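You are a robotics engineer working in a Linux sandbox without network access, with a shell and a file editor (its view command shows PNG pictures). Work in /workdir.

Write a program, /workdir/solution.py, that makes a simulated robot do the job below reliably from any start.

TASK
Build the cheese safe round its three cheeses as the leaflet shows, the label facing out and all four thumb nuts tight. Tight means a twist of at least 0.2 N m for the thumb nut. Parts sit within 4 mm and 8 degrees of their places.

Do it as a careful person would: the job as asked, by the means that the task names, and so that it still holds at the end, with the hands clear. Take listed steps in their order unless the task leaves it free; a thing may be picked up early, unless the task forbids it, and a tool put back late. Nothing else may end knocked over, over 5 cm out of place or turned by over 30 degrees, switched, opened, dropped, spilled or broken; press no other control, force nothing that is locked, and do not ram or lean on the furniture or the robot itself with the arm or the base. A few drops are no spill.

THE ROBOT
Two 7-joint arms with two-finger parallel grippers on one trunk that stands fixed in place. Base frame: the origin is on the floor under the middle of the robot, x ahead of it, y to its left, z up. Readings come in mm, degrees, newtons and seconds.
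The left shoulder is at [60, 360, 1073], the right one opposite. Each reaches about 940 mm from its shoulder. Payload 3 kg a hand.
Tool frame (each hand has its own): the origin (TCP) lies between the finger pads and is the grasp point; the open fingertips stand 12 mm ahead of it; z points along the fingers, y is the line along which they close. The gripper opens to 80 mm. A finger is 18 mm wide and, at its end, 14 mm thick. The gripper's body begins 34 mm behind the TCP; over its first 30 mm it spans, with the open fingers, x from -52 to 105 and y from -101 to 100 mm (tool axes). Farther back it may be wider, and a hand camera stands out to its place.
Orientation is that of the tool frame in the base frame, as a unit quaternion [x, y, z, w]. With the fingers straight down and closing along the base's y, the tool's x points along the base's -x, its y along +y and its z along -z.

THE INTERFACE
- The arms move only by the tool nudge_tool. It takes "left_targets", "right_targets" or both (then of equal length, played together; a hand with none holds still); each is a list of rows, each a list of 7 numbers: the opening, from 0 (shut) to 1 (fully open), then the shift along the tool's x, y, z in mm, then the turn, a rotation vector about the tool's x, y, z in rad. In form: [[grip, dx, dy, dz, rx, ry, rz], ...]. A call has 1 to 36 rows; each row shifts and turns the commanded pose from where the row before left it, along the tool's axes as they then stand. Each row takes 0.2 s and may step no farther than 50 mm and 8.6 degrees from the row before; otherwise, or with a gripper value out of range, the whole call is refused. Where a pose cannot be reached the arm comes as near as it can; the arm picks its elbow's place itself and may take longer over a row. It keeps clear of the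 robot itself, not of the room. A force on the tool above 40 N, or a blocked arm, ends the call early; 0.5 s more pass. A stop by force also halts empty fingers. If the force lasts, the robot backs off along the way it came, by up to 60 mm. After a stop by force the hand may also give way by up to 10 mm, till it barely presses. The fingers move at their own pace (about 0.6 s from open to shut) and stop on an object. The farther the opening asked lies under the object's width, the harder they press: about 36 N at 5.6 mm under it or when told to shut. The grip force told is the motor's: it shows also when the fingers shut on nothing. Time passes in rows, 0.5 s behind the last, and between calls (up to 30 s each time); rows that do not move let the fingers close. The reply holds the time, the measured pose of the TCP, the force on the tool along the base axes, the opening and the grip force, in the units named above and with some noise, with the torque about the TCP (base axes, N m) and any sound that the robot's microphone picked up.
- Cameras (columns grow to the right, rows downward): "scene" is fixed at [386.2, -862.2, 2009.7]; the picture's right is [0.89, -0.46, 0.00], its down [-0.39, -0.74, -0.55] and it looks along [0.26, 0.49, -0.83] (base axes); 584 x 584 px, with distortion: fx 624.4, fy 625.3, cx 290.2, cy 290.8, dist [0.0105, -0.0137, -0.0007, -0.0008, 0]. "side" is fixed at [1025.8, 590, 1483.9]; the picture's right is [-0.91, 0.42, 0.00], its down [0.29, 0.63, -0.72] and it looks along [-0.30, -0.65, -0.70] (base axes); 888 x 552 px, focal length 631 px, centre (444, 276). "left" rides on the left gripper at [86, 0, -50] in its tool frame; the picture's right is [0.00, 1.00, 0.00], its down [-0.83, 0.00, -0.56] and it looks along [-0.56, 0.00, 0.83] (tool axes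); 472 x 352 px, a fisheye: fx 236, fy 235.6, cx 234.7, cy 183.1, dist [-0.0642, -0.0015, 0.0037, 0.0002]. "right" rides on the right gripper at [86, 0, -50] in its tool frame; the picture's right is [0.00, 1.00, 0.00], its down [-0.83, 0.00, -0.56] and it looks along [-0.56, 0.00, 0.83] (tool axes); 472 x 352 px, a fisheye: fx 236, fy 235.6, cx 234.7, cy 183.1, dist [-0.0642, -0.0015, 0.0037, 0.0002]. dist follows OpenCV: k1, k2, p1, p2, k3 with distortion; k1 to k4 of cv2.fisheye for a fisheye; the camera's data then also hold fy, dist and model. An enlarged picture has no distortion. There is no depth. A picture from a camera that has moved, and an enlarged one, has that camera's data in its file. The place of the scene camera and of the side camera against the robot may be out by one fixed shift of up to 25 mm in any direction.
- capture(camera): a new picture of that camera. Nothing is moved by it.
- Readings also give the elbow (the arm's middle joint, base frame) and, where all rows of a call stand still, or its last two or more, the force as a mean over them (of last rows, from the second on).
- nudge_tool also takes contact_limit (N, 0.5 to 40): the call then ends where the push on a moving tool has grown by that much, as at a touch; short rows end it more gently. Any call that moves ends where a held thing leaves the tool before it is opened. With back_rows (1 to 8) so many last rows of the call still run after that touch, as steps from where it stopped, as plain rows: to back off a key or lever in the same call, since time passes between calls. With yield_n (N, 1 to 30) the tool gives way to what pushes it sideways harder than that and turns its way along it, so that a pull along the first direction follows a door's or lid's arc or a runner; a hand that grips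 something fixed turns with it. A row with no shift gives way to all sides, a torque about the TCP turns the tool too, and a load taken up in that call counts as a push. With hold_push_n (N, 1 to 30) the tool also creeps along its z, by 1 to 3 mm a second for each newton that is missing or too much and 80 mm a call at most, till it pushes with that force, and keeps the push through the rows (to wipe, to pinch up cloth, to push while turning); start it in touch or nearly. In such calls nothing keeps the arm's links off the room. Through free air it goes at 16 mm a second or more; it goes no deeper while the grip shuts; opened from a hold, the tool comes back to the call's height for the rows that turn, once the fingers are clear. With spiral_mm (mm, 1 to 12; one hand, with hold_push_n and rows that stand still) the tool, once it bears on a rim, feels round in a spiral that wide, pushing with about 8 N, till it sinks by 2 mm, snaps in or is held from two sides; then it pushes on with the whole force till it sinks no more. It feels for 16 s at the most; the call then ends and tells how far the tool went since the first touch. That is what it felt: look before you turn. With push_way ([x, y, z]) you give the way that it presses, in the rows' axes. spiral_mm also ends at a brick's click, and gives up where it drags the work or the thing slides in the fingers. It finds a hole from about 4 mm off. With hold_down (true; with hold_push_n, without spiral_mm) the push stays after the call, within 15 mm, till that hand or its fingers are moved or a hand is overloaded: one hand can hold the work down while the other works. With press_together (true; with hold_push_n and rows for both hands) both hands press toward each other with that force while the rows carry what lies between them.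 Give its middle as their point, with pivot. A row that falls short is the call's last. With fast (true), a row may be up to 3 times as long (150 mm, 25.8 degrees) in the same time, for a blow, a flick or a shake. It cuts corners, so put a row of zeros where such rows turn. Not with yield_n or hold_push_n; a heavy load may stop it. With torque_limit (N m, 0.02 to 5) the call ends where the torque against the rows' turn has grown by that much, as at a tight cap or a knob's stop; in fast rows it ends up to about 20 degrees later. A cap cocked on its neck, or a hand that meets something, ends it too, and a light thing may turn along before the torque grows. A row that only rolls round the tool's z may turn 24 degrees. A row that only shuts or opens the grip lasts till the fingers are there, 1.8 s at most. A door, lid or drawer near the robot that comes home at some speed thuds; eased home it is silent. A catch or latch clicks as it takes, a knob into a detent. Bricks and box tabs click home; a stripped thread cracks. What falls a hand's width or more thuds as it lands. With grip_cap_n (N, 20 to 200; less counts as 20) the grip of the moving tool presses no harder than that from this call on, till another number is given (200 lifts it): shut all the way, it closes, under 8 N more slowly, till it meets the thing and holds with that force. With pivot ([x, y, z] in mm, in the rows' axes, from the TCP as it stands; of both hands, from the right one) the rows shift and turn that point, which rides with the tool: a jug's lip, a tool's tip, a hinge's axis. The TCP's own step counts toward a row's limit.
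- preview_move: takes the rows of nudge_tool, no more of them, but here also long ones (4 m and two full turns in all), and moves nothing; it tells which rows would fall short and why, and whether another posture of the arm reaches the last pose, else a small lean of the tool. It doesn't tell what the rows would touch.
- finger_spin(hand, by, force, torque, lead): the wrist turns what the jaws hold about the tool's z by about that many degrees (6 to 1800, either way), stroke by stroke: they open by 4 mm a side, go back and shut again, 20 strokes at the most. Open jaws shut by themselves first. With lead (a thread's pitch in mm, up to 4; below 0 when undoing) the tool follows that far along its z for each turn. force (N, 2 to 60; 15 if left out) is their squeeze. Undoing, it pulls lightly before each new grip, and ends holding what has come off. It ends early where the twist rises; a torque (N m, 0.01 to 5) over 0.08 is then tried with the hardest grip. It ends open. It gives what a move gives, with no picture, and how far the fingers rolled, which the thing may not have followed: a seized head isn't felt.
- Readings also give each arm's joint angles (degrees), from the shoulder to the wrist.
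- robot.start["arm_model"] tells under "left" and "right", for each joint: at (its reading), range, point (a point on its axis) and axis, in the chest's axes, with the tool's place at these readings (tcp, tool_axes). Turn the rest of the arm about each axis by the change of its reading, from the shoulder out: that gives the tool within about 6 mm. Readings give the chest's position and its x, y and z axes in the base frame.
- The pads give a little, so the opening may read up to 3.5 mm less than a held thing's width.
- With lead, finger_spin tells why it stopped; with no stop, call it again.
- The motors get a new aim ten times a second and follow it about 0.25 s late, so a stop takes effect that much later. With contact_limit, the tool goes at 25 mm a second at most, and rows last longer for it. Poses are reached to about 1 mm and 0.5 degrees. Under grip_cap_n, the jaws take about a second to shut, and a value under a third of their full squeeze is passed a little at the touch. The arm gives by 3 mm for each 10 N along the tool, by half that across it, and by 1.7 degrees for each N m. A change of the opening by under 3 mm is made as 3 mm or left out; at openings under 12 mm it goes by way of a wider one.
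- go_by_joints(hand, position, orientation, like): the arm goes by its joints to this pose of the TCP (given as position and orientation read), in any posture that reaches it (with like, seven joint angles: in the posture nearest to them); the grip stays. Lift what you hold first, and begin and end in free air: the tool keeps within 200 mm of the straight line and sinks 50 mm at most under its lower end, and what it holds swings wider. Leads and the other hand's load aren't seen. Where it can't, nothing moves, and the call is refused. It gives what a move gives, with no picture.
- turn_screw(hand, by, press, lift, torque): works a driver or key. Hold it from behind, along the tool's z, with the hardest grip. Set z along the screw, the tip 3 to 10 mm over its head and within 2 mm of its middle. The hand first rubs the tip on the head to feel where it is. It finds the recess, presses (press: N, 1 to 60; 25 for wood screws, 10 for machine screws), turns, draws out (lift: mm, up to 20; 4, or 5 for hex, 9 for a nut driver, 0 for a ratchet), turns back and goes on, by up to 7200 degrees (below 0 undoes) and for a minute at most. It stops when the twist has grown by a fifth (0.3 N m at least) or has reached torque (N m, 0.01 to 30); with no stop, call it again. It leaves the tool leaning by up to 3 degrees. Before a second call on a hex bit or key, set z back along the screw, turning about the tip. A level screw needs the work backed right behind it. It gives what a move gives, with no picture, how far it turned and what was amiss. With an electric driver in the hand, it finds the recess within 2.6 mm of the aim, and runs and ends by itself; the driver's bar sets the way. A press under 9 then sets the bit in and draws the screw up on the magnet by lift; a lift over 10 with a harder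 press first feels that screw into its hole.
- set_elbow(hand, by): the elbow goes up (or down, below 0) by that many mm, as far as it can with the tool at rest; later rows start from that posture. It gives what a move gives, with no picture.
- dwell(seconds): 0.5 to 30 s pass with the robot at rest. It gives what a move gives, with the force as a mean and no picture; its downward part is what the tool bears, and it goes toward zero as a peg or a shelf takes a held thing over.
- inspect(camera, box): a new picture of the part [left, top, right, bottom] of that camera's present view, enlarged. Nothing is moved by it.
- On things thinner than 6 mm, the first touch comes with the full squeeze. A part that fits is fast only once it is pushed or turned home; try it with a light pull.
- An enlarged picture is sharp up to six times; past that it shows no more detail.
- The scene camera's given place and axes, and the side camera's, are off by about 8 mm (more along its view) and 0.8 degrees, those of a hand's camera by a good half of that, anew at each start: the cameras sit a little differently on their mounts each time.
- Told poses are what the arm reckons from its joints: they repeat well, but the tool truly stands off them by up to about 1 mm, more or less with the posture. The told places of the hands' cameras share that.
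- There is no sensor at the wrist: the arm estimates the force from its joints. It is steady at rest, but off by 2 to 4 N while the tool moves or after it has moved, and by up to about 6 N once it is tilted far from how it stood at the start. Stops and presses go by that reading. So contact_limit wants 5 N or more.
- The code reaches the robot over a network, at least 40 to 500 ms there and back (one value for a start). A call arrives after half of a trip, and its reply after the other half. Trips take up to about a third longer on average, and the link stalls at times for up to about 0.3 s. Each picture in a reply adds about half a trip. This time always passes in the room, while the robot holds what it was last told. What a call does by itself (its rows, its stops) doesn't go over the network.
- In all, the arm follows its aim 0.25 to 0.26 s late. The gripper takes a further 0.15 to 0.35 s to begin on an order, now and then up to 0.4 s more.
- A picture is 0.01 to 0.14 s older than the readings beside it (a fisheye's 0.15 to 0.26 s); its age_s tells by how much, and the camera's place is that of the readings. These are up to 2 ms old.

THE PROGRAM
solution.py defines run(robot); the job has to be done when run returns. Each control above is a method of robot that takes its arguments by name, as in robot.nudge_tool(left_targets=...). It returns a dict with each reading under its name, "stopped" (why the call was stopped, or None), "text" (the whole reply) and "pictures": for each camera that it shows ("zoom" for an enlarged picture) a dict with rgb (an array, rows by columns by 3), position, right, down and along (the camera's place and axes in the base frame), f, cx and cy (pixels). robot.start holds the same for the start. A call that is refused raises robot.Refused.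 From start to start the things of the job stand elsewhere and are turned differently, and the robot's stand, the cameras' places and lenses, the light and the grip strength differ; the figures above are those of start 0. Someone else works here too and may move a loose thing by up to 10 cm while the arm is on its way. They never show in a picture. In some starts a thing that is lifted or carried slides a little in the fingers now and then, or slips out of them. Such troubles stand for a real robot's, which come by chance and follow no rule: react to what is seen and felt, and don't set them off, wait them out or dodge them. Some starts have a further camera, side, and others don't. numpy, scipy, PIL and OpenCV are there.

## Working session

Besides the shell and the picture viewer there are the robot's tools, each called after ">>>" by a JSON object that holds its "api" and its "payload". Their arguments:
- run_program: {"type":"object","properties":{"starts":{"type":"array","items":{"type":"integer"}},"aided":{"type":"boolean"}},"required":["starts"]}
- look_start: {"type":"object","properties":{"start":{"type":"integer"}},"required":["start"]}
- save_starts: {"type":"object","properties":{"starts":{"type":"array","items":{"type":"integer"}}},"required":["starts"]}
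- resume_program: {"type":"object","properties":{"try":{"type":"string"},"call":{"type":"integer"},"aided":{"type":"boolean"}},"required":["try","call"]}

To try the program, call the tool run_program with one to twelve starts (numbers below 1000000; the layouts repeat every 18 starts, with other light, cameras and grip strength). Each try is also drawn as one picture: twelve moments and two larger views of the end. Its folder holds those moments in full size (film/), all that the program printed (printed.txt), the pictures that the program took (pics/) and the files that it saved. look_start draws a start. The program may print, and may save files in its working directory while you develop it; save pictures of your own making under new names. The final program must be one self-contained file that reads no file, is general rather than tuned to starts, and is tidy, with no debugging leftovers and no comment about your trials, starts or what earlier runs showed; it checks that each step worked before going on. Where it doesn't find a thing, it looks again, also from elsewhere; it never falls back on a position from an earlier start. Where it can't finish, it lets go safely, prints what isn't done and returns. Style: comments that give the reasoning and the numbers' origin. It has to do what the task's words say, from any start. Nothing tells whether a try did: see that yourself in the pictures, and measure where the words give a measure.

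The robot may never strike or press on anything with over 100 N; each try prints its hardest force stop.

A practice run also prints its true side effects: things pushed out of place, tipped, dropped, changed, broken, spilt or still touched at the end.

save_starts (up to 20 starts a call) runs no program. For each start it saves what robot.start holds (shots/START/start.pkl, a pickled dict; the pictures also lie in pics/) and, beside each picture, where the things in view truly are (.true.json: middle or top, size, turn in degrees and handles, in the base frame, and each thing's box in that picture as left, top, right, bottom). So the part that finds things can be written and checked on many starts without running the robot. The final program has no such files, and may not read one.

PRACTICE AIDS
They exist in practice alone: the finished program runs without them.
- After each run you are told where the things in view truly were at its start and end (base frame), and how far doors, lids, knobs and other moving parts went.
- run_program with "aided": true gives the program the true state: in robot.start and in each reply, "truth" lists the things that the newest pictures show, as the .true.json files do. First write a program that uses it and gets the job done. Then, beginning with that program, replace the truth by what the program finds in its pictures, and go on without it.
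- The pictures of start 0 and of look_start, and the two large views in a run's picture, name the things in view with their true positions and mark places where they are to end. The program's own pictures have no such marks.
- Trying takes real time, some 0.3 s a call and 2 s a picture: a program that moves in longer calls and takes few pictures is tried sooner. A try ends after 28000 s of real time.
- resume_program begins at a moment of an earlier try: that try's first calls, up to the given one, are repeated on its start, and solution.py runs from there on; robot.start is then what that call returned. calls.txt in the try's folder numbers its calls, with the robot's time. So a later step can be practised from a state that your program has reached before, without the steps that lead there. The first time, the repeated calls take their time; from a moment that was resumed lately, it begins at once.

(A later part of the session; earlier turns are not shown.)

>>> {"api": "run_program", "payload": {"starts": [21,23,0,5,2,4], "aided": true}}

```text
start 21: the program ran to its end; ended at 693 s after 379 calls; force stops 0; side effects: none; picture: runs/015_start21/film.png
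truly, at the start (base frame, mm): cheese safe base middle [839.0, -75.0, 823.0], turned -70.0 degrees; grooved post middle [593.0, 106.0, 805.0], turned -66.0 degrees; grooved post middle [704.0, 159.0, 805.0], turned 63.0 degrees; grooved post middle [590.0, 171.0, 805.0], turned -11.0 degrees; grooved post middle [675.0, 240.0, 805.0], turned 156.0 degrees; slatted rack middle [659.0, -440.0, 754.0], turned -94.0 degrees; goat cheese middle [619.0, -204.0, 763.0], turned -96.0 degrees; ashed cheese middle [611.0, -279.0, 772.0], turned -96.0 degrees; washed cheese middle [626.0, -130.0, 766.0], turned -96.0 degrees; long gauze panel middle [833.0, 321.0, 810.0], turned 4.0 degrees; short gauze panel middle [837.0, 269.0, 810.0], turned 4.0 degrees; short gauze panel middle [841.0, 217.0, 810.0], turned 4.0 degrees; labelled gauze panel middle [845.0, 160.0, 810.0], turned 4.0 degrees; cheese safe roof middle [851.0, -442.0, 757.0], turned -104.0 degrees; thumb nut middle [604.0, 0.0, 749.0], turned -58.0 degrees; thumb nut middle [593.0, -51.0, 749.0], turned -67.0 degrees
truly, at the end (base frame, mm): cheese safe base middle [673.0, -453.0, 823.0], turned -91.0 degrees; grooved post middle [745.0, -359.0, 819.0], turned 180.0 degrees; grooved post middle [602.0, -547.0, 819.0], turned -1.0 degrees; grooved post middle [742.0, -549.0, 819.0], turned 89.0 degrees; grooved post middle [604.0, -357.0, 819.0], turned -91.0 degrees; slatted rack middle [672.0, -454.0, 768.0], turned -91.0 degrees; goat cheese middle [619.0, -204.0, 763.0], turned -96.0 degrees; ashed cheese middle [611.0, -279.0, 772.0], turned -96.0 degrees; washed cheese middle [626.0, -130.0, 766.0], turned -96.0 degrees; long gauze panel middle [833.0, 321.0, 810.0], turned 4.0 degrees; short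 gauze panel middle [837.0, 269.0, 810.0], turned 4.0 degrees; short gauze panel middle [841.0, 217.0, 810.0], turned 4.0 degrees; labelled gauze panel middle [845.0, 160.0, 810.0], turned 4.0 degrees; cheese safe roof middle [672.0, -453.0, 901.0], turned -90.0 degrees; thumb nut middle [744.0, -359.0, 903.0], turned -16.0 degrees; thumb nut middle [742.0, -549.0, 903.0], turned 105.0 degrees
0 look round 17; 1 clear the roof out of the way 32; 2 bring the base within reach 14; 3 rack 23; 4 slide the base to the work place 15; 8 post 1 37; 9 post 2 36; 10 post 3 46; 11 post 4 52; 16 roof 26; DONE 693

start 23: the program ran to its end; ended at 665 s after 363 calls; force stops 0; side effects: none; picture: runs/015_start23/film.png
truly, at the start (base frame, mm): cheese safe base middle [812.0, -137.0, 823.0], turned -98.0 degrees; grooved post middle [653.0, 123.0, 805.0], turned -115.0 degrees; grooved post middle [687.0, 187.0, 805.0], turned 81.0 degrees; grooved post middle [738.0, 275.0, 805.0], turned 11.0 degrees; grooved post middle [741.0, 352.0, 805.0], turned -152.0 degrees; slatted rack middle [648.0, -477.0, 754.0], turned -103.0 degrees; goat cheese middle [631.0, -170.0, 763.0], turned -95.0 degrees; ashed cheese middle [624.0, -245.0, 772.0], turned -95.0 degrees; washed cheese middle [638.0, -95.0, 766.0], turned -95.0 degrees; long gauze panel middle [850.0, 229.0, 810.0], turned 25.0 degrees; short gauze panel middle [872.0, 182.0, 810.0], turned 25.0 degrees; short gauze panel middle [894.0, 135.0, 810.0], turned 25.0 degrees; labelled gauze panel middle [918.0, 82.0, 810.0], turned 25.0 degrees; cheese safe roof middle [845.0, -411.0, 757.0], turned -85.0 degrees; thumb nut middle [622.0, -15.0, 749.0], turned -64.0 degrees; thumb nut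 middle [735.0, 132.0, 749.0], turned -107.0 degrees
truly, at the end (base frame, mm): cheese safe base middle [674.0, -433.0, 823.0], turned -94.0 degrees; grooved post middle [737.0, -533.0, 819.0], turned 86.0 degrees; grooved post middle [597.0, -523.0, 819.0], turned -4.0 degrees; grooved post middle [610.0, -333.0, 819.0], turned -95.0 degrees; grooved post middle [751.0, -343.0, 819.0], turned 176.0 degrees; slatted rack middle [673.0, -434.0, 768.0], turned -94.0 degrees; goat cheese middle [631.0, -170.0, 763.0], turned -95.0 degrees; ashed cheese middle [624.0, -245.0, 772.0], turned -95.0 degrees; washed cheese middle [638.0, -95.0, 766.0], turned -95.0 degrees; long gauze panel middle [850.0, 229.0, 810.0], turned 25.0 degrees; short gauze panel middle [872.0, 182.0, 810.0], turned 25.0 degrees; short gauze panel middle [894.0, 135.0, 810.0], turned 25.0 degrees; labelled gauze panel middle [918.0, 82.0, 810.0], turned 25.0 degrees; cheese safe roof middle [674.0, -433.0, 901.0], turned -94.0 degrees; thumb nut middle [737.0, -533.0, 903.0], turned 12.0 degrees; thumb nut middle [735.0, 132.0, 749.0], turned -107.0 degrees
0 look round 20; 1 clear the roof out of the way 34; 2 bring the base within reach 0; 3 rack 22; 4 slide the base to the work place 22; 8 post 1 38; 9 post 2 57; 10 post 3 56; 11 post 4 53; 16 roof 28; DONE 665

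start 0: the program ran to its end; ended at 216 s after 142 calls; force stops 0; side effects: none; picture: runs/015_start0/film.png
truly, at the start (base frame, mm): cheese safe base middle [801.0, -130.0, 823.0], turned -88.0 degrees; grooved post middle [770.0, 196.0, 805.0], turned -58.0 degrees; grooved post middle [627.0, 131.0, 805.0], turned 57.0 degrees; grooved post middle [747.0, 125.0, 805.0], turned -6.0 degrees; grooved post middle [639.0, 236.0, 805.0], turned -154.0 degrees; slatted rack middle [616.0, -448.0, 754.0], turned -92.0 degrees; goat cheese middle [641.0, -193.0, 763.0], turned -89.0 degrees; ashed cheese middle [642.0, -268.0, 772.0], turned -89.0 degrees; washed cheese middle [639.0, -118.0, 766.0], turned -89.0 degrees; long gauze panel middle [864.0, 286.0, 810.0], turned 9.0 degrees; short gauze panel middle [872.0, 235.0, 810.0], turned 9.0 degrees; short gauze panel middle [880.0, 184.0, 810.0], turned 9.0 degrees; labelled gauze panel middle [888.0, 127.0, 810.0], turned 9.0 degrees; cheese safe roof middle [832.0, -442.0, 757.0], turned -101.0 degrees; thumb nut middle [620.0, -21.0, 749.0], turned -112.0 degrees; thumb nut middle [599.0, 32.0, 749.0], turned -76.0 degrees
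truly, at the end (base frame, mm): cheese safe base middle [675.0, -449.0, 823.0], turned -88.0 degrees; grooved post middle [770.0, 196.0, 805.0], turned -58.0 degrees; grooved post middle [627.0, 131.0, 805.0], turned 57.0 degrees; grooved post middle [747.0, 125.0, 805.0], turned -6.0 degrees; grooved post middle [639.0, 236.0, 805.0], turned -154.0 degrees; slatted rack middle [674.0, -450.0, 768.0], turned -88.0 degrees; goat cheese middle [767.0, -212.0, 761.0], turned 112.0 degrees; ashed cheese middle [790.0, -127.0, 764.0], turned -89.0 degrees; washed cheese middle [729.0, -81.0, 758.0], turned -101.0 degrees; long gauze panel middle [864.0, 286.0, 810.0], turned 9.0 degrees; short gauze panel middle [872.0, 235.0, 810.0], turned 9.0 degrees; short gauze panel middle [880.0, 184.0, 810.0], turned 9.0 degrees; labelled gauze panel middle [888.0, 127.0, 810.0], turned 9.0 degrees; cheese safe roof middle [679.0, -690.0, 757.0], turned -180.0 degrees; thumb nut middle [620.0, -21.0, 749.0], turned -112.0 degrees; thumb nut middle [599.0, 32.0, 749.0], turned -76.0 degrees
0 look round 17; 1 clear the roof out of the way 31; 2 bring the base within reach 0; 3 rack 19; 4 slide the base to the work place 16; 
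FAILED nut 4 Failure('no nut can be taken where it stands')

start 5: the program ran to its end; ended at 293 s after 192 calls; force stops 1, the hardest at 40 N; side effects: none; picture: runs/015_start5/film.png
truly, at the start (base frame, mm): cheese safe base middle [812.0, -137.0, 823.0], turned -98.0 degrees; grooved post middle [653.0, 123.0, 805.0], turned -115.0 degrees; grooved post middle [687.0, 187.0, 805.0], turned 81.0 degrees; grooved post middle [738.0, 275.0, 805.0], turned 11.0 degrees; grooved post middle [741.0, 352.0, 805.0], turned -152.0 degrees; slatted rack middle [648.0, -477.0, 754.0], turned -103.0 degrees; goat cheese middle [631.0, -170.0, 763.0], turned -95.0 degrees; ashed cheese middle [624.0, -245.0, 772.0], turned -95.0 degrees; washed cheese middle [638.0, -95.0, 766.0], turned -95.0 degrees; long gauze panel middle [850.0, 229.0, 810.0], turned 25.0 degrees; short gauze panel middle [872.0, 182.0, 810.0], turned 25.0 degrees; short gauze panel middle [894.0, 135.0, 810.0], turned 25.0 degrees; labelled gauze panel middle [918.0, 82.0, 810.0], turned 25.0 degrees; cheese safe roof middle [845.0, -411.0, 757.0], turned -85.0 degrees; thumb nut middle [622.0, -15.0, 749.0], turned -64.0 degrees; thumb nut middle [735.0, 132.0, 749.0], turned -107.0 degrees
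truly, at the end (base frame, mm): cheese safe base middle [675.0, -435.0, 823.0], turned -94.0 degrees; grooved post middle [759.0, -161.0, 805.0], turned -115.0 degrees; grooved post middle [687.0, 187.0, 805.0], turned 81.0 degrees; grooved post middle [740.0, -35.0, 805.0], turned 14.0 degrees; grooved post middle [741.0, 352.0, 805.0], turned -152.0 degrees; slatted rack middle [673.0, -436.0, 768.0], turned -94.0 degrees; goat cheese middle [782.0, -221.0, 756.0], turned -95.0 degrees; ashed cheese middle [796.0, -73.0, 757.0], turned 46.0 degrees; washed cheese middle [700.0, 2.0, 758.0], turned 106.0 degrees; long gauze panel middle [850.0, 229.0, 810.0], turned 25.0 degrees; short gauze panel middle [872.0, 182.0, 810.0], turned 25.0 degrees; short gauze panel middle [894.0, 135.0, 810.0], turned 25.0 degrees; labelled gauze panel middle [918.0, 82.0, 810.0], turned 25.0 degrees; cheese safe roof middle [680.0, -689.0, 757.0], turned 180.0 degrees; thumb nut middle [733.0, -309.0, 749.0], turned 82.0 degrees; thumb nut middle [735.0, 132.0, 749.0], turned -107.0 degrees
0 look round 18; 1 clear the roof out of the way 32; 2 bring the base within reach 0; 3 rack 26; 4 slide the base to the work place 15; DONE 293

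start 2: the program ran to its end; ended at 303 s after 172 calls; force stops 0; side effects: none; picture: runs/015_start2/film.png
truly, at the start (base frame, mm): cheese safe base middle [817.0, -90.0, 823.0], turned -93.0 degrees; grooved post middle [682.0, 125.0, 805.0], turned -95.0 degrees; grooved post middle [719.0, 208.0, 805.0], turned 103.0 degrees; grooved post middle [605.0, 259.0, 805.0], turned 19.0 degrees; grooved post middle [773.0, 374.0, 805.0], turned 141.0 degrees; slatted rack middle [644.0, -400.0, 754.0], turned -90.0 degrees; goat cheese middle [621.0, -164.0, 763.0], turned -96.0 degrees; ashed cheese middle [613.0, -239.0, 772.0], turned -96.0 degrees; washed cheese middle [629.0, -90.0, 766.0], turned -96.0 degrees; long gauze panel middle [881.0, 273.0, 810.0], turned -25.0 degrees; short gauze panel middle [859.0, 226.0, 810.0], turned -25.0 degrees; short gauze panel middle [838.0, 178.0, 810.0], turned -25.0 degrees; labelled gauze panel middle [814.0, 126.0, 810.0], turned -25.0 degrees; cheese safe roof middle [839.0, -368.0, 757.0], turned -74.0 degrees; thumb nut middle [612.0, -1.0, 749.0], turned -82.0 degrees; thumb nut middle [594.0, 101.0, 749.0], turned -92.0 degrees
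truly, at the end (base frame, mm): cheese safe base middle [679.0, -430.0, 823.0], turned -95.0 degrees; grooved post middle [682.0, 125.0, 805.0], turned -95.0 degrees; grooved post middle [719.0, 208.0, 805.0], turned 103.0 degrees; grooved post middle [605.0, 259.0, 805.0], turned 19.0 degrees; grooved post middle [773.0, 374.0, 805.0], turned 141.0 degrees; slatted rack middle [678.0, -431.0, 768.0], turned -95.0 degrees; goat cheese middle [621.0, -164.0, 763.0], turned -96.0 degrees; ashed cheese middle [613.0, -239.0, 772.0], turned -96.0 degrees; washed cheese middle [629.0, -90.0, 766.0], turned -96.0 degrees; long gauze panel middle [881.0, 273.0, 810.0], turned -25.0 degrees; short gauze panel middle [860.0, 225.0, 810.0], turned -25.0 degrees; short gauze panel middle [750.0, 50.0, 755.0], turned -77.0 degrees; labelled gauze panel middle [758.0, -155.0, 749.0], turned -90.0 degrees; cheese safe roof middle [681.0, -689.0, 757.0], turned 180.0 degrees; thumb nut middle [612.0, -1.0, 749.0], turned -82.0 degrees; thumb nut middle [594.0, 101.0, 749.0], turned -92.0 degrees
0 look round 22; 1 clear the roof out of the way 35; 2 bring the base within reach 0; 3 rack 22; 4 slide the base to the work place 16; DONE 303

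start 4: the program ran to its end; ended at 325 s after 170 calls; force stops 0; side effects: none; picture: runs/015_start4/film.png
truly, at the start (base frame, mm): cheese safe base middle [819.0, -106.0, 823.0], turned -85.0 degrees; grooved post middle [667.0, 81.0, 805.0], turned -71.0 degrees; grooved post middle [643.0, 143.0, 805.0], turned 111.0 degrees; grooved post middle [595.0, 253.0, 805.0], turned -18.0 degrees; grooved post middle [603.0, 200.0, 805.0], turned 175.0 degrees; slatted rack middle [632.0, -469.0, 754.0], turned -81.0 degrees; goat cheese middle [655.0, -180.0, 763.0], turned -93.0 degrees; ashed cheese middle [651.0, -255.0, 772.0], turned -93.0 degrees; washed cheese middle [660.0, -105.0, 766.0], turned -93.0 degrees; long gauze panel middle [799.0, 309.0, 810.0], turned 32.0 degrees; short gauze panel middle [827.0, 265.0, 810.0], turned 32.0 degrees; short gauze panel middle [855.0, 221.0, 810.0], turned 32.0 degrees; labelled gauze panel middle [885.0, 172.0, 810.0], turned 32.0 degrees; cheese safe roof middle [845.0, -432.0, 757.0], turned -73.0 degrees; thumb nut middle [624.0, -1.0, 749.0], turned -89.0 degrees; thumb nut middle [589.0, 94.0, 749.0], turned -68.0 degrees
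truly, at the end (base frame, mm): cheese safe base middle [674.0, -446.0, 823.0], turned -91.0 degrees; grooved post middle [649.0, 73.0, 805.0], turned -123.0 degrees; grooved post middle [643.0, 143.0, 805.0], turned 111.0 degrees; grooved post middle [595.0, 253.0, 805.0], turned -18.0 degrees; grooved post middle [603.0, 200.0, 805.0], turned 175.0 degrees; slatted rack middle [673.0, -447.0, 768.0], turned -91.0 degrees; goat cheese middle [655.0, -180.0, 763.0], turned -93.0 degrees; ashed cheese middle [651.0, -255.0, 772.0], turned -93.0 degrees; washed cheese middle [644.0, -107.0, 766.0], turned -93.0 degrees; long gauze panel middle [799.0, 309.0, 810.0], turned 32.0 degrees; short gauze panel middle [747.0, 21.0, 756.0], turned -90.0 degrees; short gauze panel middle [855.0, 221.0, 810.0], turned 32.0 degrees; labelled gauze panel middle [728.0, -86.0, 748.0], turned -84.0 degrees; cheese safe roof middle [681.0, -689.0, 757.0], turned -180.0 degrees; thumb nut middle [624.0, -1.0, 749.0], turned -89.0 degrees; thumb nut middle [589.0, 94.0, 749.0], turned -68.0 degrees
0 look round 21; 1 clear the roof out of the way 35; 2 bring the base within reach 0; 3 rack 24; 4 slide the base to the work place 18; DONE 325
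```

```bash
cd /workdir; for s in 21 23; do echo == $s; awk '/===== 21 /{p=1} p' runs/015_start$s/log.txt | grep ' T \|SPIN\|=====\|TRUTHK\|crack\|stopped' | sed "s/'centre'://; s/'tilt'://; s/'foot_top_z': \[[^]]*\]//; s/toolyaw //; s/  */ /g; s/[{},']//g" | cut -c1-420; done
```

```text
== 21
[185 300] ===== 21 proto 1
[200 321] stopped nudge_tool stopped in row 8 (right hand): the force on the tool changed by as much as was asked; the commanded pose now l
[203 326] T started 70.2 z 915.4 Mz 0.24 w 23.8 g 27.4  [742.0 -549.0 909.0] yaw: 113.0 0  -90.0
[203 326] TRUTHKEYS <class list> [name: cheese safe base [673.0 -454.0 823.0] size: [236.0 186.0 166.0] yaw: -90.0 0  name: grooved post centre: [744.0 -359.0 819.0] size: [26.0 26.0 130.0] yaw: 180.0 tilt: 0 foot_top_z: [754.0 884.0] name: grooved post centre: [602.0 -548.0 819.0] size: [26.0 26.0 130.0] yaw: 0.0 tilt: 0 foot_top_z: [754.0 884.0] name: grooved post centre: [742.0 -549.0 819.0] size: [26.0 26.0 130.0
[206 335] T stroke 69.2 z 914.4 Mz 0.05 w 23.9 g 14.8  [742.0 -550.0 908.0] yaw: -156.0 0  -90.0
[209 344] T stroke 69.3 z 913.8 Mz 0.03 w 23.9 g 14.7  [742.0 -549.0 907.0] yaw: -66.0 0  -90.0
[212 353] T stroke 69.6 z 913.0 Mz 0.08 w 23.9 g 14.2  [741.0 -550.0 907.0] yaw: 24.0 0  -90.0
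[215 362] T stroke 69.2 z 912.2 Mz 0.12 w 23.9 g 15.2  [742.0 -549.0 906.0] yaw: 114.0 0  -90.0
[218 371] T stroke 69.5 z 911.6 Mz 0.05 w 24.4 g 16.5  [741.0 -550.0 905.0] yaw: -163.0 0  -90.0
[221 379] T stroke 69.8 z 910.9 Mz 0.09 w 24.4 g 16.1  [741.0 -549.0 904.0] yaw: -83.0 0  -90.0
[224 388] T stroke 69.2 z 910.5 Mz -0.12 w 23.9 g 16.0  [742.0 -549.0 904.0] yaw: -5.0 0  -90.0
[226 394] T back 349.6 z 909.3 Mz 0.14 w 24.4 g 16.0  [742.0 -549.0 904.0] yaw: -5.0 0  -90.0
[228 396] T +40 309.7 z 909.2 Mz 0.04 w 24.4 g 16.4  [742.0 -549.0 903.0] yaw: -45.0 0  -90.0
[230 398] T +40 269.8 z 909.2 Mz 0.14 w 24.4 g 16.4  [742.0 -549.0 903.0] yaw: -85.0 0  -90.0
[232 401] T +40 229.5 z 908.8 Mz 0.17 w 24.4 g 16.7  [741.0 -549.0 903.0] yaw: -124.0 0  -90.0
[234 403] T +40 189.6 z 908.7 Mz 0.03 w 24.3 g 16.1  [741.0 -550.0 903.0] yaw: -162.0 0  -90.0
[236 405] T +40 149.5 z 908.7 Mz 0.08 w 23.9 g 14.5  [741.0 -550.0 903.0] yaw: 164.0 0  -90.0
[238 407] T +40 110.0 z 908.6 Mz 0.26 w 23.9 g 14.6  [741.0 -550.0 903.0] yaw: 124.0 0  -90.0
[240 410] T +40 69.4 z 908.9 Mz -0.15 w 24.1 g 15.0  [741.0 -550.0 903.0] yaw: 111.0 0  -90.0
[242 415] T back 349.7 z 909.9 Mz 0.04 w 24.4 g 16.3  [742.0 -549.0 903.0] yaw: 111.0 0  -90.0
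[244 417] T +40 309.4 z 909.6 Mz -0.03 w 24.1 g 14.9  [742.0 -549.0 903.0] yaw: 111.0 0  -90.0
[246 420] T probe 349.9 z 909.0 Mz 0.02 w 24.4 g 26.9  [742.0 -549.0 903.0] yaw: 111.0 0  -90.0
[248 422] T +2 347.9 z 909.0 Mz 0.07 w 24.4 g 27.0  [742.0 -549.0 903.0] yaw: 111.0 0  -90.0
[250 424] T +2 345.9 z 909.0 Mz 0.02 w 24.3 g 26.7  [742.0 -549.0 903.0] yaw: 111.0 0  -90.0
[252 425] T +2 343.8 z 909.0 Mz 0.15 w 24.2 g 27.1  [742.0 -549.0 903.0] yaw: 111.0 0  -90.0
[254 427] T open 343.8 z 909.0 Mz 0.08 w 33.1 g 0.1  [742.0 -549.0 903.0] yaw: 111.0 0  -90.0
[256 428] T shut 343.8 z 909.0 Mz 0.09 w 24.2 g 27.0  [742.0 -549.0 903.0] yaw: 111.0 0  -90.0
[258 430] T +2 341.6 z 909.0 Mz 0.1 w 24.1 g 27.2  [742.0 -549.0 903.0] yaw: 111.0 0  -90.0
[260 431] T +2 339.4 z 909.0 Mz 0.06 w 23.9 g 26.8  [742.0 -549.0 903.0] yaw: 111.0 0  -90.0
[262 433] T +2 337.7 z 909.0 Mz 0.18 w 23.8 g 27.4  [742.0 -549.0 903.0] yaw: 111.0 0  -90.0
[264 434] T open 337.7 z 909.0 Mz 0.12 w 32.8 g 0.0  [742.0 -549.0 903.0] yaw: 111.0 0  -90.0
[266 436] T shut 337.6 z 909.0 Mz -0.06 w 23.8 g 26.6  [742.0 -549.0 903.0] yaw: 111.0 0  -90.0
[268 438] T +2 335.9 z 909.0 Mz 0.25 w 23.8 g 27.4  [742.0 -549.0 903.0] yaw: 111.0 0  -90.0
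[270 439] T +2 334.0 z 909.0 Mz 0.4 w 23.8 g 26.6  [742.0 -549.0 903.0] yaw: 110.0 0  -90.0
[272 441] T +2 332.0 z 909.0 Mz 0.44 w 23.8 g 27.3  [742.0 -549.0 903.0] yaw: 109.0 0  -90.0
[274 443] T open 331.5 z 909.0 Mz 0.22 w 32.8 g 0.1  [742.0 -549.0 903.0] yaw: 108.0 0  -90.0
[276 444] T shut 331.5 z 909.0 Mz 0.15 w 23.8 g 26.9  [742.0 -549.0 903.0] yaw: 108.0 0  -90.0
[278 446] T +20 311.6 z 908.9 Mz 0.01 w 24.3 g 26.9  [742.0 -549.0 903.0] yaw: 105.0 0  -90.0
[280 449] T +20 292.0 z 908.7 Mz 0.26 w 24.2 g 27.2  [742.0 -549.0 903.0] yaw: 105.0 0  -90.0
[282 451] T +20 271.6 z 908.7 Mz -0.02 w 23.8 g 27.1  [742.0 -549.0 903.0] yaw: 105.0 0  -90.0
[284 453] T open 271.6 z 908.7 Mz 0.09 w 32.8 g 0.1  [742.0 -549.0 903.0] yaw: 105.0 0  -90.0
[288 455] ===== 22 proto 3
[304 477] T started 365.3 z 915.2 Mz 0.3 w 23.8 g 26.9  [744.0 -359.0 909.0] yaw: -9.0 0  -90.0
[307 484] T stroke 84.8 z 914.3 Mz 0.2 w 23.9 g 16.2  [744.0 -359.0 908.0] yaw: 71.0 0  -90.0
[310 493] T stroke 85.4 z 913.4 Mz 0.14 w 24.4 g 15.7  [744.0 -359.0 907.0] yaw: 153.0 0  -90.0
[313 502] T stroke 85.1 z 913.0 Mz 0.06 w 24.6 g 16.1  [744.0 -359.0 907.0] yaw: -126.0 0  -90.0
[316 511] T stroke 85.4 z 912.0 Mz 0.08 w 23.9 g 16.2  [744.0 -359.0 906.0] yaw: -48.0 0  -90.0
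[319 520] T stroke 84.6 z 911.3 Mz 0.12 w 23.9 g 14.9  [744.0 -359.0 905.0] yaw: 40.0 0  -90.0
[322 528] T stroke 85.2 z 910.1 Mz 0.08 w 24.4 g 16.1  [744.0 -359.0 904.0] yaw: 121.0 0  -90.0
[325 538] T stroke 85.1 z 910.1 Mz 0.1 w 24.4 g 16.4  [744.0 -359.0 904.0] yaw: -159.0 0  -90.0
[326 576] SPIN by: 500 force: 15 torque: 0.3 stopped: None clock: 576.2 fingers rolled: 500.0 strokes: 4 clock: 576.2 left_position: [641.6 468.5 1021.8] left_orientation: [0.001 1.0 0.003 -0.002] left_contact_force: [0.5 0.3 0.2] left_mean force: [0.47 0.26 0.26] left_moment: [0.13 0.16 -0.18] left_gripper_width: 39.0 left_grip_force: 0.0 left_joint angles: [-20.8 10.4 10.9 112.8 -2.9 57.1 -8.7] left_elbow: [193.1 3
[327 576] T spun 125.4 z 909.7 Mz 0.07 w 38.0 g 0.1  [744.0 -359.0 903.0] yaw: -11.0 0  -90.0
[328 618] SPIN by: 500 force: 15 torque: 0.3 stopped: None clock: 618.4 fingers rolled: 500.0 strokes: 5 clock: 618.4 left_position: [641.6 468.5 1021.8] left_orientation: [0.001 1.0 0.003 -0.002] left_contact_force: [-0.4 0.9 0.3] left_mean force: [-0.41 0.89 0.26] left_moment: [0.03 0.03 -0.22] left_gripper_width: 39.0 left_grip_force: 0.1 left_joint angles: [-20.8 10.4 10.9 112.8 -2.9 57.1 -8.7] left_elbow: [193.1
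[329 618] T spun 165.6 z 910.0 Mz 0.01 w 37.6 g 0.0  [744.0 -359.0 903.0] yaw: -13.0 0  -90.0
[330 647] stopped finger_spin the twist at the wrist rose to the torque asked for
[330 647] SPIN by: 500 force: 15 torque: 0.3 stopped: the twist at the wrist rose to the torque asked for clock: 647.4 fingers rolled: 223.0 strokes: 4 clock: 647.4 left_position: [641.6 468.5 1021.8] left_orientation: [0.001 1.0 0.003 -0.002] left_contact_force: [-0.2 -0.4 -0.1] left_mean force: [-0.25 -0.39 -0.18] left_moment: [0.07 0.26 -0.03] left_gripper_width: 39.0 left_grip_force: 0.0 left_joint angles: [-20.8
[331 647] T spun 118.2 z 909.6 Mz 0.07 w 38.7 g 0.0  [744.0 -359.0 903.0] yaw: -16.0 0  -90.0
[333 652] T probe 365.2 z 909.7 Mz 0.09 w 24.1 g 27.0  [744.0 -359.0 903.0] yaw: -16.0 0  -90.0
[335 654] T +2 362.7 z 909.7 Mz 0.12 w 23.9 g 27.3  [744.0 -359.0 903.0] yaw: -16.0 0  -90.0
[337 655] T +2 361.1 z 909.7 Mz 0.14 w 23.8 g 26.9  [744.0 -359.0 903.0] yaw: -16.0 0  -90.0
[339 657] T +2 359.2 z 909.7 Mz 0.07 w 23.8 g 26.5  [744.0 -359.0 903.0] yaw: -16.0 0  -90.0
[341 658] T open 359.2 z 909.7 Mz 0.06 w 32.8 g 0.0  [744.0 -359.0 903.0] yaw: -16.0 0  -90.0
[343 659] T shut 359.2 z 909.6 Mz 0.14 w 23.8 g 27.0  [744.0 -359.0 903.0] yaw: -16.0 0  -90.0
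[345 661] T +2 357.6 z 909.6 Mz 0.36 w 23.8 g 26.9  [744.0 -359.0 903.0] yaw: -16.0 0  -90.0
[347 662] T +2 355.5 z 909.6 Mz 0.34 w 23.8 g 27.0  [744.0 -359.0 903.0] yaw: -16.0 0  -90.0
[349 664] T +2 353.3 z 909.6 Mz 0.42 w 23.9 g 27.1  [744.0 -359.0 903.0] yaw: -16.0 0  -90.0
[351 665] T open 353.1 z 909.6 Mz 0.15 w 32.9 g 0.0  [744.0 -359.0 903.0] yaw: -16.0 0  -90.0
[353 667] T shut 353.1 z 909.6 Mz 0.1 w 24.1 g 26.5  [744.0 -359.0 903.0] yaw: -16.0 0  -90.0
[355 668] T +2 351.5 z 909.6 Mz 0.33 w 24.1 g 27.5  [744.0 -359.0 903.0] yaw: -16.0 0  -90.0
[357 670] T +2 349.3 z 909.6 Mz 0.36 w 24.2 g 27.1  [744.0 -359.0 903.0] yaw: -16.0 0  -90.0
[359 672] T +2 347.3 z 909.5 Mz 0.29 w 24.3 g 27.0  [744.0 -359.0 903.0] yaw: -16.0 0  -90.0
[361 673] T open 347.3 z 909.5 Mz 0.09 w 33.3 g 0.0  [744.0 -359.0 903.0] yaw: -16.0 0  -90.0
[363 675] T shut 347.3 z 909.5 Mz 0.01 w 24.3 g 27.1  [744.0 -359.0 903.0] yaw: -16.0 0  -90.0
[365 677] T +20 327.4 z 909.5 Mz 0.1 w 23.8 g 27.2  [744.0 -359.0 903.0] yaw: -16.0 0  -90.0
[367 680] T +20 307.1 z 909.5 Mz -0.05 w 24.2 g 27.0  [744.0 -359.0 903.0] yaw: -16.0 0  -90.0
[369 682] T +20 287.2 z 909.5 Mz 0.05 w 24.3 g 27.2  [744.0 -359.0 903.0] yaw: -16.0 0  -90.0
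[371 684] T open 287.2 z 909.5 Mz -0.07 w 33.3 g 0.1  [744.0 -359.0 903.0] yaw: -16.0 0  -90.0
== 23
[192 328] ===== 21 proto 4
[208 352] T started 350.4 z 915.0 Mz -0.15 w 23.7 g 43.4  [737.0 -533.0 909.0] yaw: 32.0 0  -94.0
[208 352] TRUTHKEYS <class list> [name: cheese safe base [674.0 -434.0 823.0] size: [236.0 186.0 166.0] yaw: -94.0 0  name: grooved post centre: [737.0 -533.0 819.0] size: [26.0 26.0 130.0] yaw: 86.0 tilt: 0 foot_top_z: [754.0 884.0] name: grooved post centre: [598.0 -524.0 819.0] size: [26.0 26.0 130.0] yaw: -4.0 tilt: 0 foot_top_z: [754.0 884.0] name: grooved post centre: [609.0 -334.0 819.0] size: [26.0 26.0 130.0
[211 358] T stroke 70.6 z 914.3 Mz -0.25 w 23.5 g 43.0  [736.0 -534.0 908.0] yaw: 114.0 0  -94.0
[214 367] T stroke 70.6 z 912.9 Mz -0.29 w 24.1 g 43.0  [737.0 -533.0 907.0] yaw: -167.0 0  -94.0
[217 375] T stroke 70.5 z 912.5 Mz -0.14 w 23.7 g 42.8  [737.0 -534.0 907.0] yaw: -89.0 0  -94.0
[220 384] T stroke 70.9 z 912.1 Mz -0.19 w 23.7 g 43.0  [737.0 -533.0 906.0] yaw: -6.0 0  -94.0
[223 393] T stroke 70.6 z 910.5 Mz -0.34 w 24.1 g 42.7  [737.0 -533.0 905.0] yaw: 73.0 0  -94.0
[226 402] T stroke 70.4 z 910.7 Mz -0.1 w 23.7 g 42.5  [736.0 -534.0 904.0] yaw: 149.0 0  -94.0
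[229 411] T stroke 70.6 z 909.5 Mz -0.18 w 23.7 g 43.3  [737.0 -533.0 903.0] yaw: -131.0 0  -94.0
[232 420] T stroke 70.9 z 909.3 Mz -0.36 w 24.1 g 42.6  [737.0 -533.0 903.0] yaw: 14.0 0  -94.0
[235 429] T stroke 70.7 z 909.6 Mz -0.17 w 24.1 g 42.7  [736.0 -533.0 903.0] yaw: 13.0 0  -94.0
[238 438] T stroke 70.7 z 909.5 Mz -0.07 w 24.1 g 42.6  [736.0 -534.0 903.0] yaw: 13.0 0  -94.0
[241 448] T stroke 70.6 z 909.4 Mz -0.23 w 24.1 g 42.9  [736.0 -534.0 903.0] yaw: 13.0 0  -94.0
[243 453] T probe 350.9 z 909.4 Mz -0.04 w 23.9 g 42.6  [737.0 -533.0 903.0] yaw: 13.0 0  -94.0
[245 454] T +2 349.2 z 909.4 Mz -0.05 w 23.9 g 43.5  [737.0 -533.0 903.0] yaw: 13.0 0  -94.0
[247 456] T +2 347.1 z 909.4 Mz 0.06 w 24.1 g 43.3  [737.0 -533.0 903.0] yaw: 13.0 0  -94.0
[249 458] T +2 345.1 z 909.4 Mz 0.05 w 24.1 g 42.8  [737.0 -533.0 903.0] yaw: 12.0 0  -94.0
[251 460] T open 344.9 z 909.4 Mz -0.25 w 33.2 g 0.0  [737.0 -533.0 903.0] yaw: 12.0 0  -94.0
[253 462] T shut 344.9 z 909.4 Mz -0.39 w 24.1 g 43.3  [737.0 -533.0 903.0] yaw: 12.0 0  -94.0
[255 464] T +2 343.1 z 909.4 Mz -0.25 w 24.1 g 43.5  [737.0 -533.0 903.0] yaw: 12.0 0  -94.0
[257 466] T +2 341.0 z 909.4 Mz -0.06 w 24.1 g 43.1  [737.0 -533.0 903.0] yaw: 12.0 0  -94.0
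[259 467] T +2 339.0 z 909.4 Mz -0.2 w 24.1 g 43.1  [737.0 -533.0 903.0] yaw: 12.0 0  -94.0
[261 469] T open 338.8 z 909.3 Mz -0.31 w 33.2 g 0.0  [737.0 -533.0 903.0] yaw: 12.0 0  -94.0
[263 471] T shut 338.8 z 909.4 Mz -0.41 w 24.1 g 42.9  [737.0 -533.0 903.0] yaw: 12.0 0  -94.0
[265 473] T +2 336.8 z 909.4 Mz -0.15 w 24.1 g 43.2  [737.0 -533.0 903.0] yaw: 12.0 0  -94.0
[267 474] T +2 334.9 z 909.4 Mz -0.27 w 23.9 g 42.9  [737.0 -533.0 903.0] yaw: 12.0 0  -94.0
[269 476] T +2 332.7 z 909.4 Mz -0.31 w 23.7 g 43.5  [737.0 -533.0 903.0] yaw: 12.0 0  -94.0
[271 478] T open 332.6 z 909.4 Mz -0.19 w 32.8 g 0.0  [737.0 -533.0 903.0] yaw: 12.0 0  -94.0
[273 480] T shut 332.5 z 909.5 Mz -0.37 w 23.7 g 42.7  [737.0 -533.0 903.0] yaw: 12.0 0  -94.0
[275 482] T +20 313.0 z 909.4 Mz -0.1 w 24.1 g 43.1  [737.0 -533.0 903.0] yaw: 12.0 0  -94.0
[277 485] T +20 293.4 z 909.4 Mz 0.39 w 23.7 g 42.6  [737.0 -533.0 903.0] yaw: 12.0 0  -94.0
[279 488] T +20 272.4 z 909.5 Mz -0.25 w 23.7 g 42.8  [737.0 -533.0 903.0] yaw: 12.0 0  -94.0
[281 489] T open 272.8 z 909.5 Mz -0.18 w 32.8 g 0.1  [737.0 -533.0 903.0] yaw: 12.0 0  -94.0
[285 492] ===== 22 proto 2
[301 517] T started 366.1 z 915.2 Mz -0.23 w 24.1 g 43.1  [737.0 -533.0 903.0] yaw: 12.0 0  -94.0
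[304 522] T stroke 86.6 z 913.7 Mz -0.25 w 24.6 g 17.4  [737.0 -533.0 903.0] yaw: 12.0 0  -94.0
[307 531] T stroke 86.1 z 913.5 Mz -0.27 w 23.9 g 16.7  [737.0 -533.0 903.0] yaw: 12.0 0  -94.0
[310 540] T stroke 86.4 z 912.7 Mz -0.29 w 23.9 g 19.6  [737.0 -533.0 903.0] yaw: 12.0 0  -94.0
[313 549] T stroke 86.3 z 912.3 Mz -0.16 w 24.4 g 16.8  [737.0 -533.0 903.0] yaw: 12.0 0  -94.0
[314 612] SPIN by: 1500 force: 25 torque: 0.25 stopped: None clock: 611.9 fingers rolled: 930.0 strokes: 6 clock: 611.9 left_position: [640.6 469.7 1020.8] left_orientation: [0.0 1.0 0.002 -0.003] left_contact_force: [1.3 -0.6 0.6] left_mean force: [1.12 -0.64 0.47] left_moment: [0.01 0.18 0.13] left_gripper_width: 39.1 left_grip_force: 0.1 left_joint angles: [-14.9 10.2 4.4 113.0 -1.2 57.0 -9.8] left_elbow: [193.9 3
[315 612] T spun 55.9 z 910.2 Mz -0.18 w 37.8 g 0.1  [737.0 -533.0 903.0] yaw: 12.0 0  -94.0
[317 617] T probe 366.7 z 910.6 Mz -0.14 w 23.9 g 42.7  [737.0 -533.0 903.0] yaw: 12.0 0  -94.0
[319 619] T +2 364.4 z 910.6 Mz -0.25 w 23.9 g 43.6  [737.0 -533.0 903.0] yaw: 12.0 0  -94.0
[321 621] T +2 362.6 z 910.6 Mz -0.22 w 23.9 g 42.8  [737.0 -533.0 903.0] yaw: 12.0 0  -94.0
[323 623] T +2 360.5 z 910.6 Mz -0.28 w 23.9 g 42.6  [737.0 -533.0 903.0] yaw: 12.0 0  -94.0
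[325 625] T open 360.5 z 910.6 Mz -0.3 w 33.0 g 0.1  [737.0 -533.0 903.0] yaw: 12.0 0  -94.0
[327 626] T shut 360.5 z 910.6 Mz -0.3 w 23.9 g 43.1  [737.0 -533.0 903.0] yaw: 12.0 0  -94.0
[329 628] T +2 358.7 z 910.6 Mz -0.35 w 23.9 g 43.1  [737.0 -533.0 903.0] yaw: 12.0 0  -94.0
[331 630] T +2 356.6 z 910.5 Mz -0.29 w 23.9 g 43.4  [737.0 -533.0 903.0] yaw: 12.0 0  -94.0
[333 632] T +2 354.5 z 910.5 Mz -0.28 w 23.9 g 42.9  [737.0 -533.0 903.0] yaw: 12.0 0  -94.0
[335 634] T open 354.5 z 910.6 Mz -0.29 w 33.0 g 0.0  [737.0 -533.0 903.0] yaw: 12.0 0  -94.0
[337 636] T shut 354.5 z 910.5 Mz -0.28 w 23.9 g 43.5  [737.0 -533.0 903.0] yaw: 12.0 0  -94.0
[339 637] T +2 352.3 z 910.5 Mz -0.34 w 23.9 g 42.8  [737.0 -533.0 903.0] yaw: 12.0 0  -94.0
[341 639] T +2 350.5 z 910.5 Mz -0.28 w 23.9 g 43.0  [737.0 -533.0 903.0] yaw: 12.0 0  -94.0
[343 641] T +2 348.4 z 910.5 Mz -0.3 w 23.9 g 42.8  [737.0 -533.0 903.0] yaw: 12.0 0  -94.0
[345 643] T open 348.4 z 910.5 Mz -0.28 w 33.0 g 0.1  [737.0 -533.0 903.0] yaw: 12.0 0  -94.0
[347 644] T shut 348.4 z 910.5 Mz -0.28 w 23.9 g 43.4  [737.0 -533.0 903.0] yaw: 12.0 0  -94.0
[349 647] T +20 328.4 z 910.5 Mz -0.31 w 23.9 g 43.3  [737.0 -533.0 903.0] yaw: 12.0 0  -94.0
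[351 650] T +20 308.3 z 910.4 Mz -0.17 w 23.9 g 42.6  [737.0 -533.0 903.0] yaw: 12.0 0  -94.0
[353 652] T +20 288.3 z 910.4 Mz -0.21 w 23.9 g 43.2  [737.0 -533.0 903.0] yaw: 12.0 0  -94.0
[355 654] T open 288.3 z 910.3 Mz -0.22 w 33.0 g 0.0  [737.0 -533.0 903.0] yaw: 12.0 0  -94.0
```

```bash
cd /workdir; ls; ls dev; ls runs | tail -30; wc -l dev/*.py
```

```text
dev
pics
runs
shots
solution.py
start0
arms.py
bench.py
build.py
builder.py
devtools.py
e1.py
e2.py
e3.py
e4.py
e5.py
ed.py
fake.py
finder.py
geo.py
lg
lib0.py
load.py
m1.py
m2.py
m3.py
m4.py
m5.py
meas.py
mont.py
rec.py
shapes.py
t1.py
t2.py
t3.py
t4.py
t5.py
t6.py
t7.py
v1.py
v2.py
v3.py
v4.py
v5.py
vision.py
wrapdev.py
x1.py
x2.py
x3.py
x4.py
x4t.py
011_start0
011_start1
011_start11
011_start2
011_start3
011_start5
012_start0
012_start1
012_start11
012_start2
012_start3
012_start5
013_start0
013_start1
013_start2
013_start3
013_start4
013_start5
014_start18
014_start19
014_start20
014_start21
014_start22
014_start23
015_start0
015_start2
015_start21
015_start23
015_start4
015_start5
   159 dev/arms.py
   385 dev/bench.py
    16 dev/build.py
   699 dev/builder.py
    51 dev/devtools.py
    30 dev/e1.py
    42 dev/e2.py
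    15 dev/e3.py
    28 dev/e4.py
    20 dev/e5.py
     9 dev/ed.py
    75 dev/fake.py
   181 dev/finder.py
    78 dev/geo.py
    56 dev/lib0.py
     9 dev/load.py
     9 dev/m1.py
    23 dev/m2.py
    33 dev/m3.py
    17 dev/m4.py
    17 dev/m5.py
    65 dev/meas.py
    13 dev/mont.py
    23 dev/rec.py
   224 dev/shapes.py
     6 dev/t1.py
    12 dev/t2.py
     6 dev/t3.py
    18 dev/t4.py
    19 dev/t5.py
    17 dev/t6.py
    12 dev/t7.py
    26 dev/v1.py
    31 dev/v2.py
    39 dev/v3.py
    25 dev/v4.py
    13 dev/v5.py
   385 dev/vision.py
    89 dev/wrapdev.py
     6 dev/x1.py
    52 dev/x2.py
    17 dev/x3.py
   139 dev/x4.py
   139 dev/x4t.py
  3328 total
```

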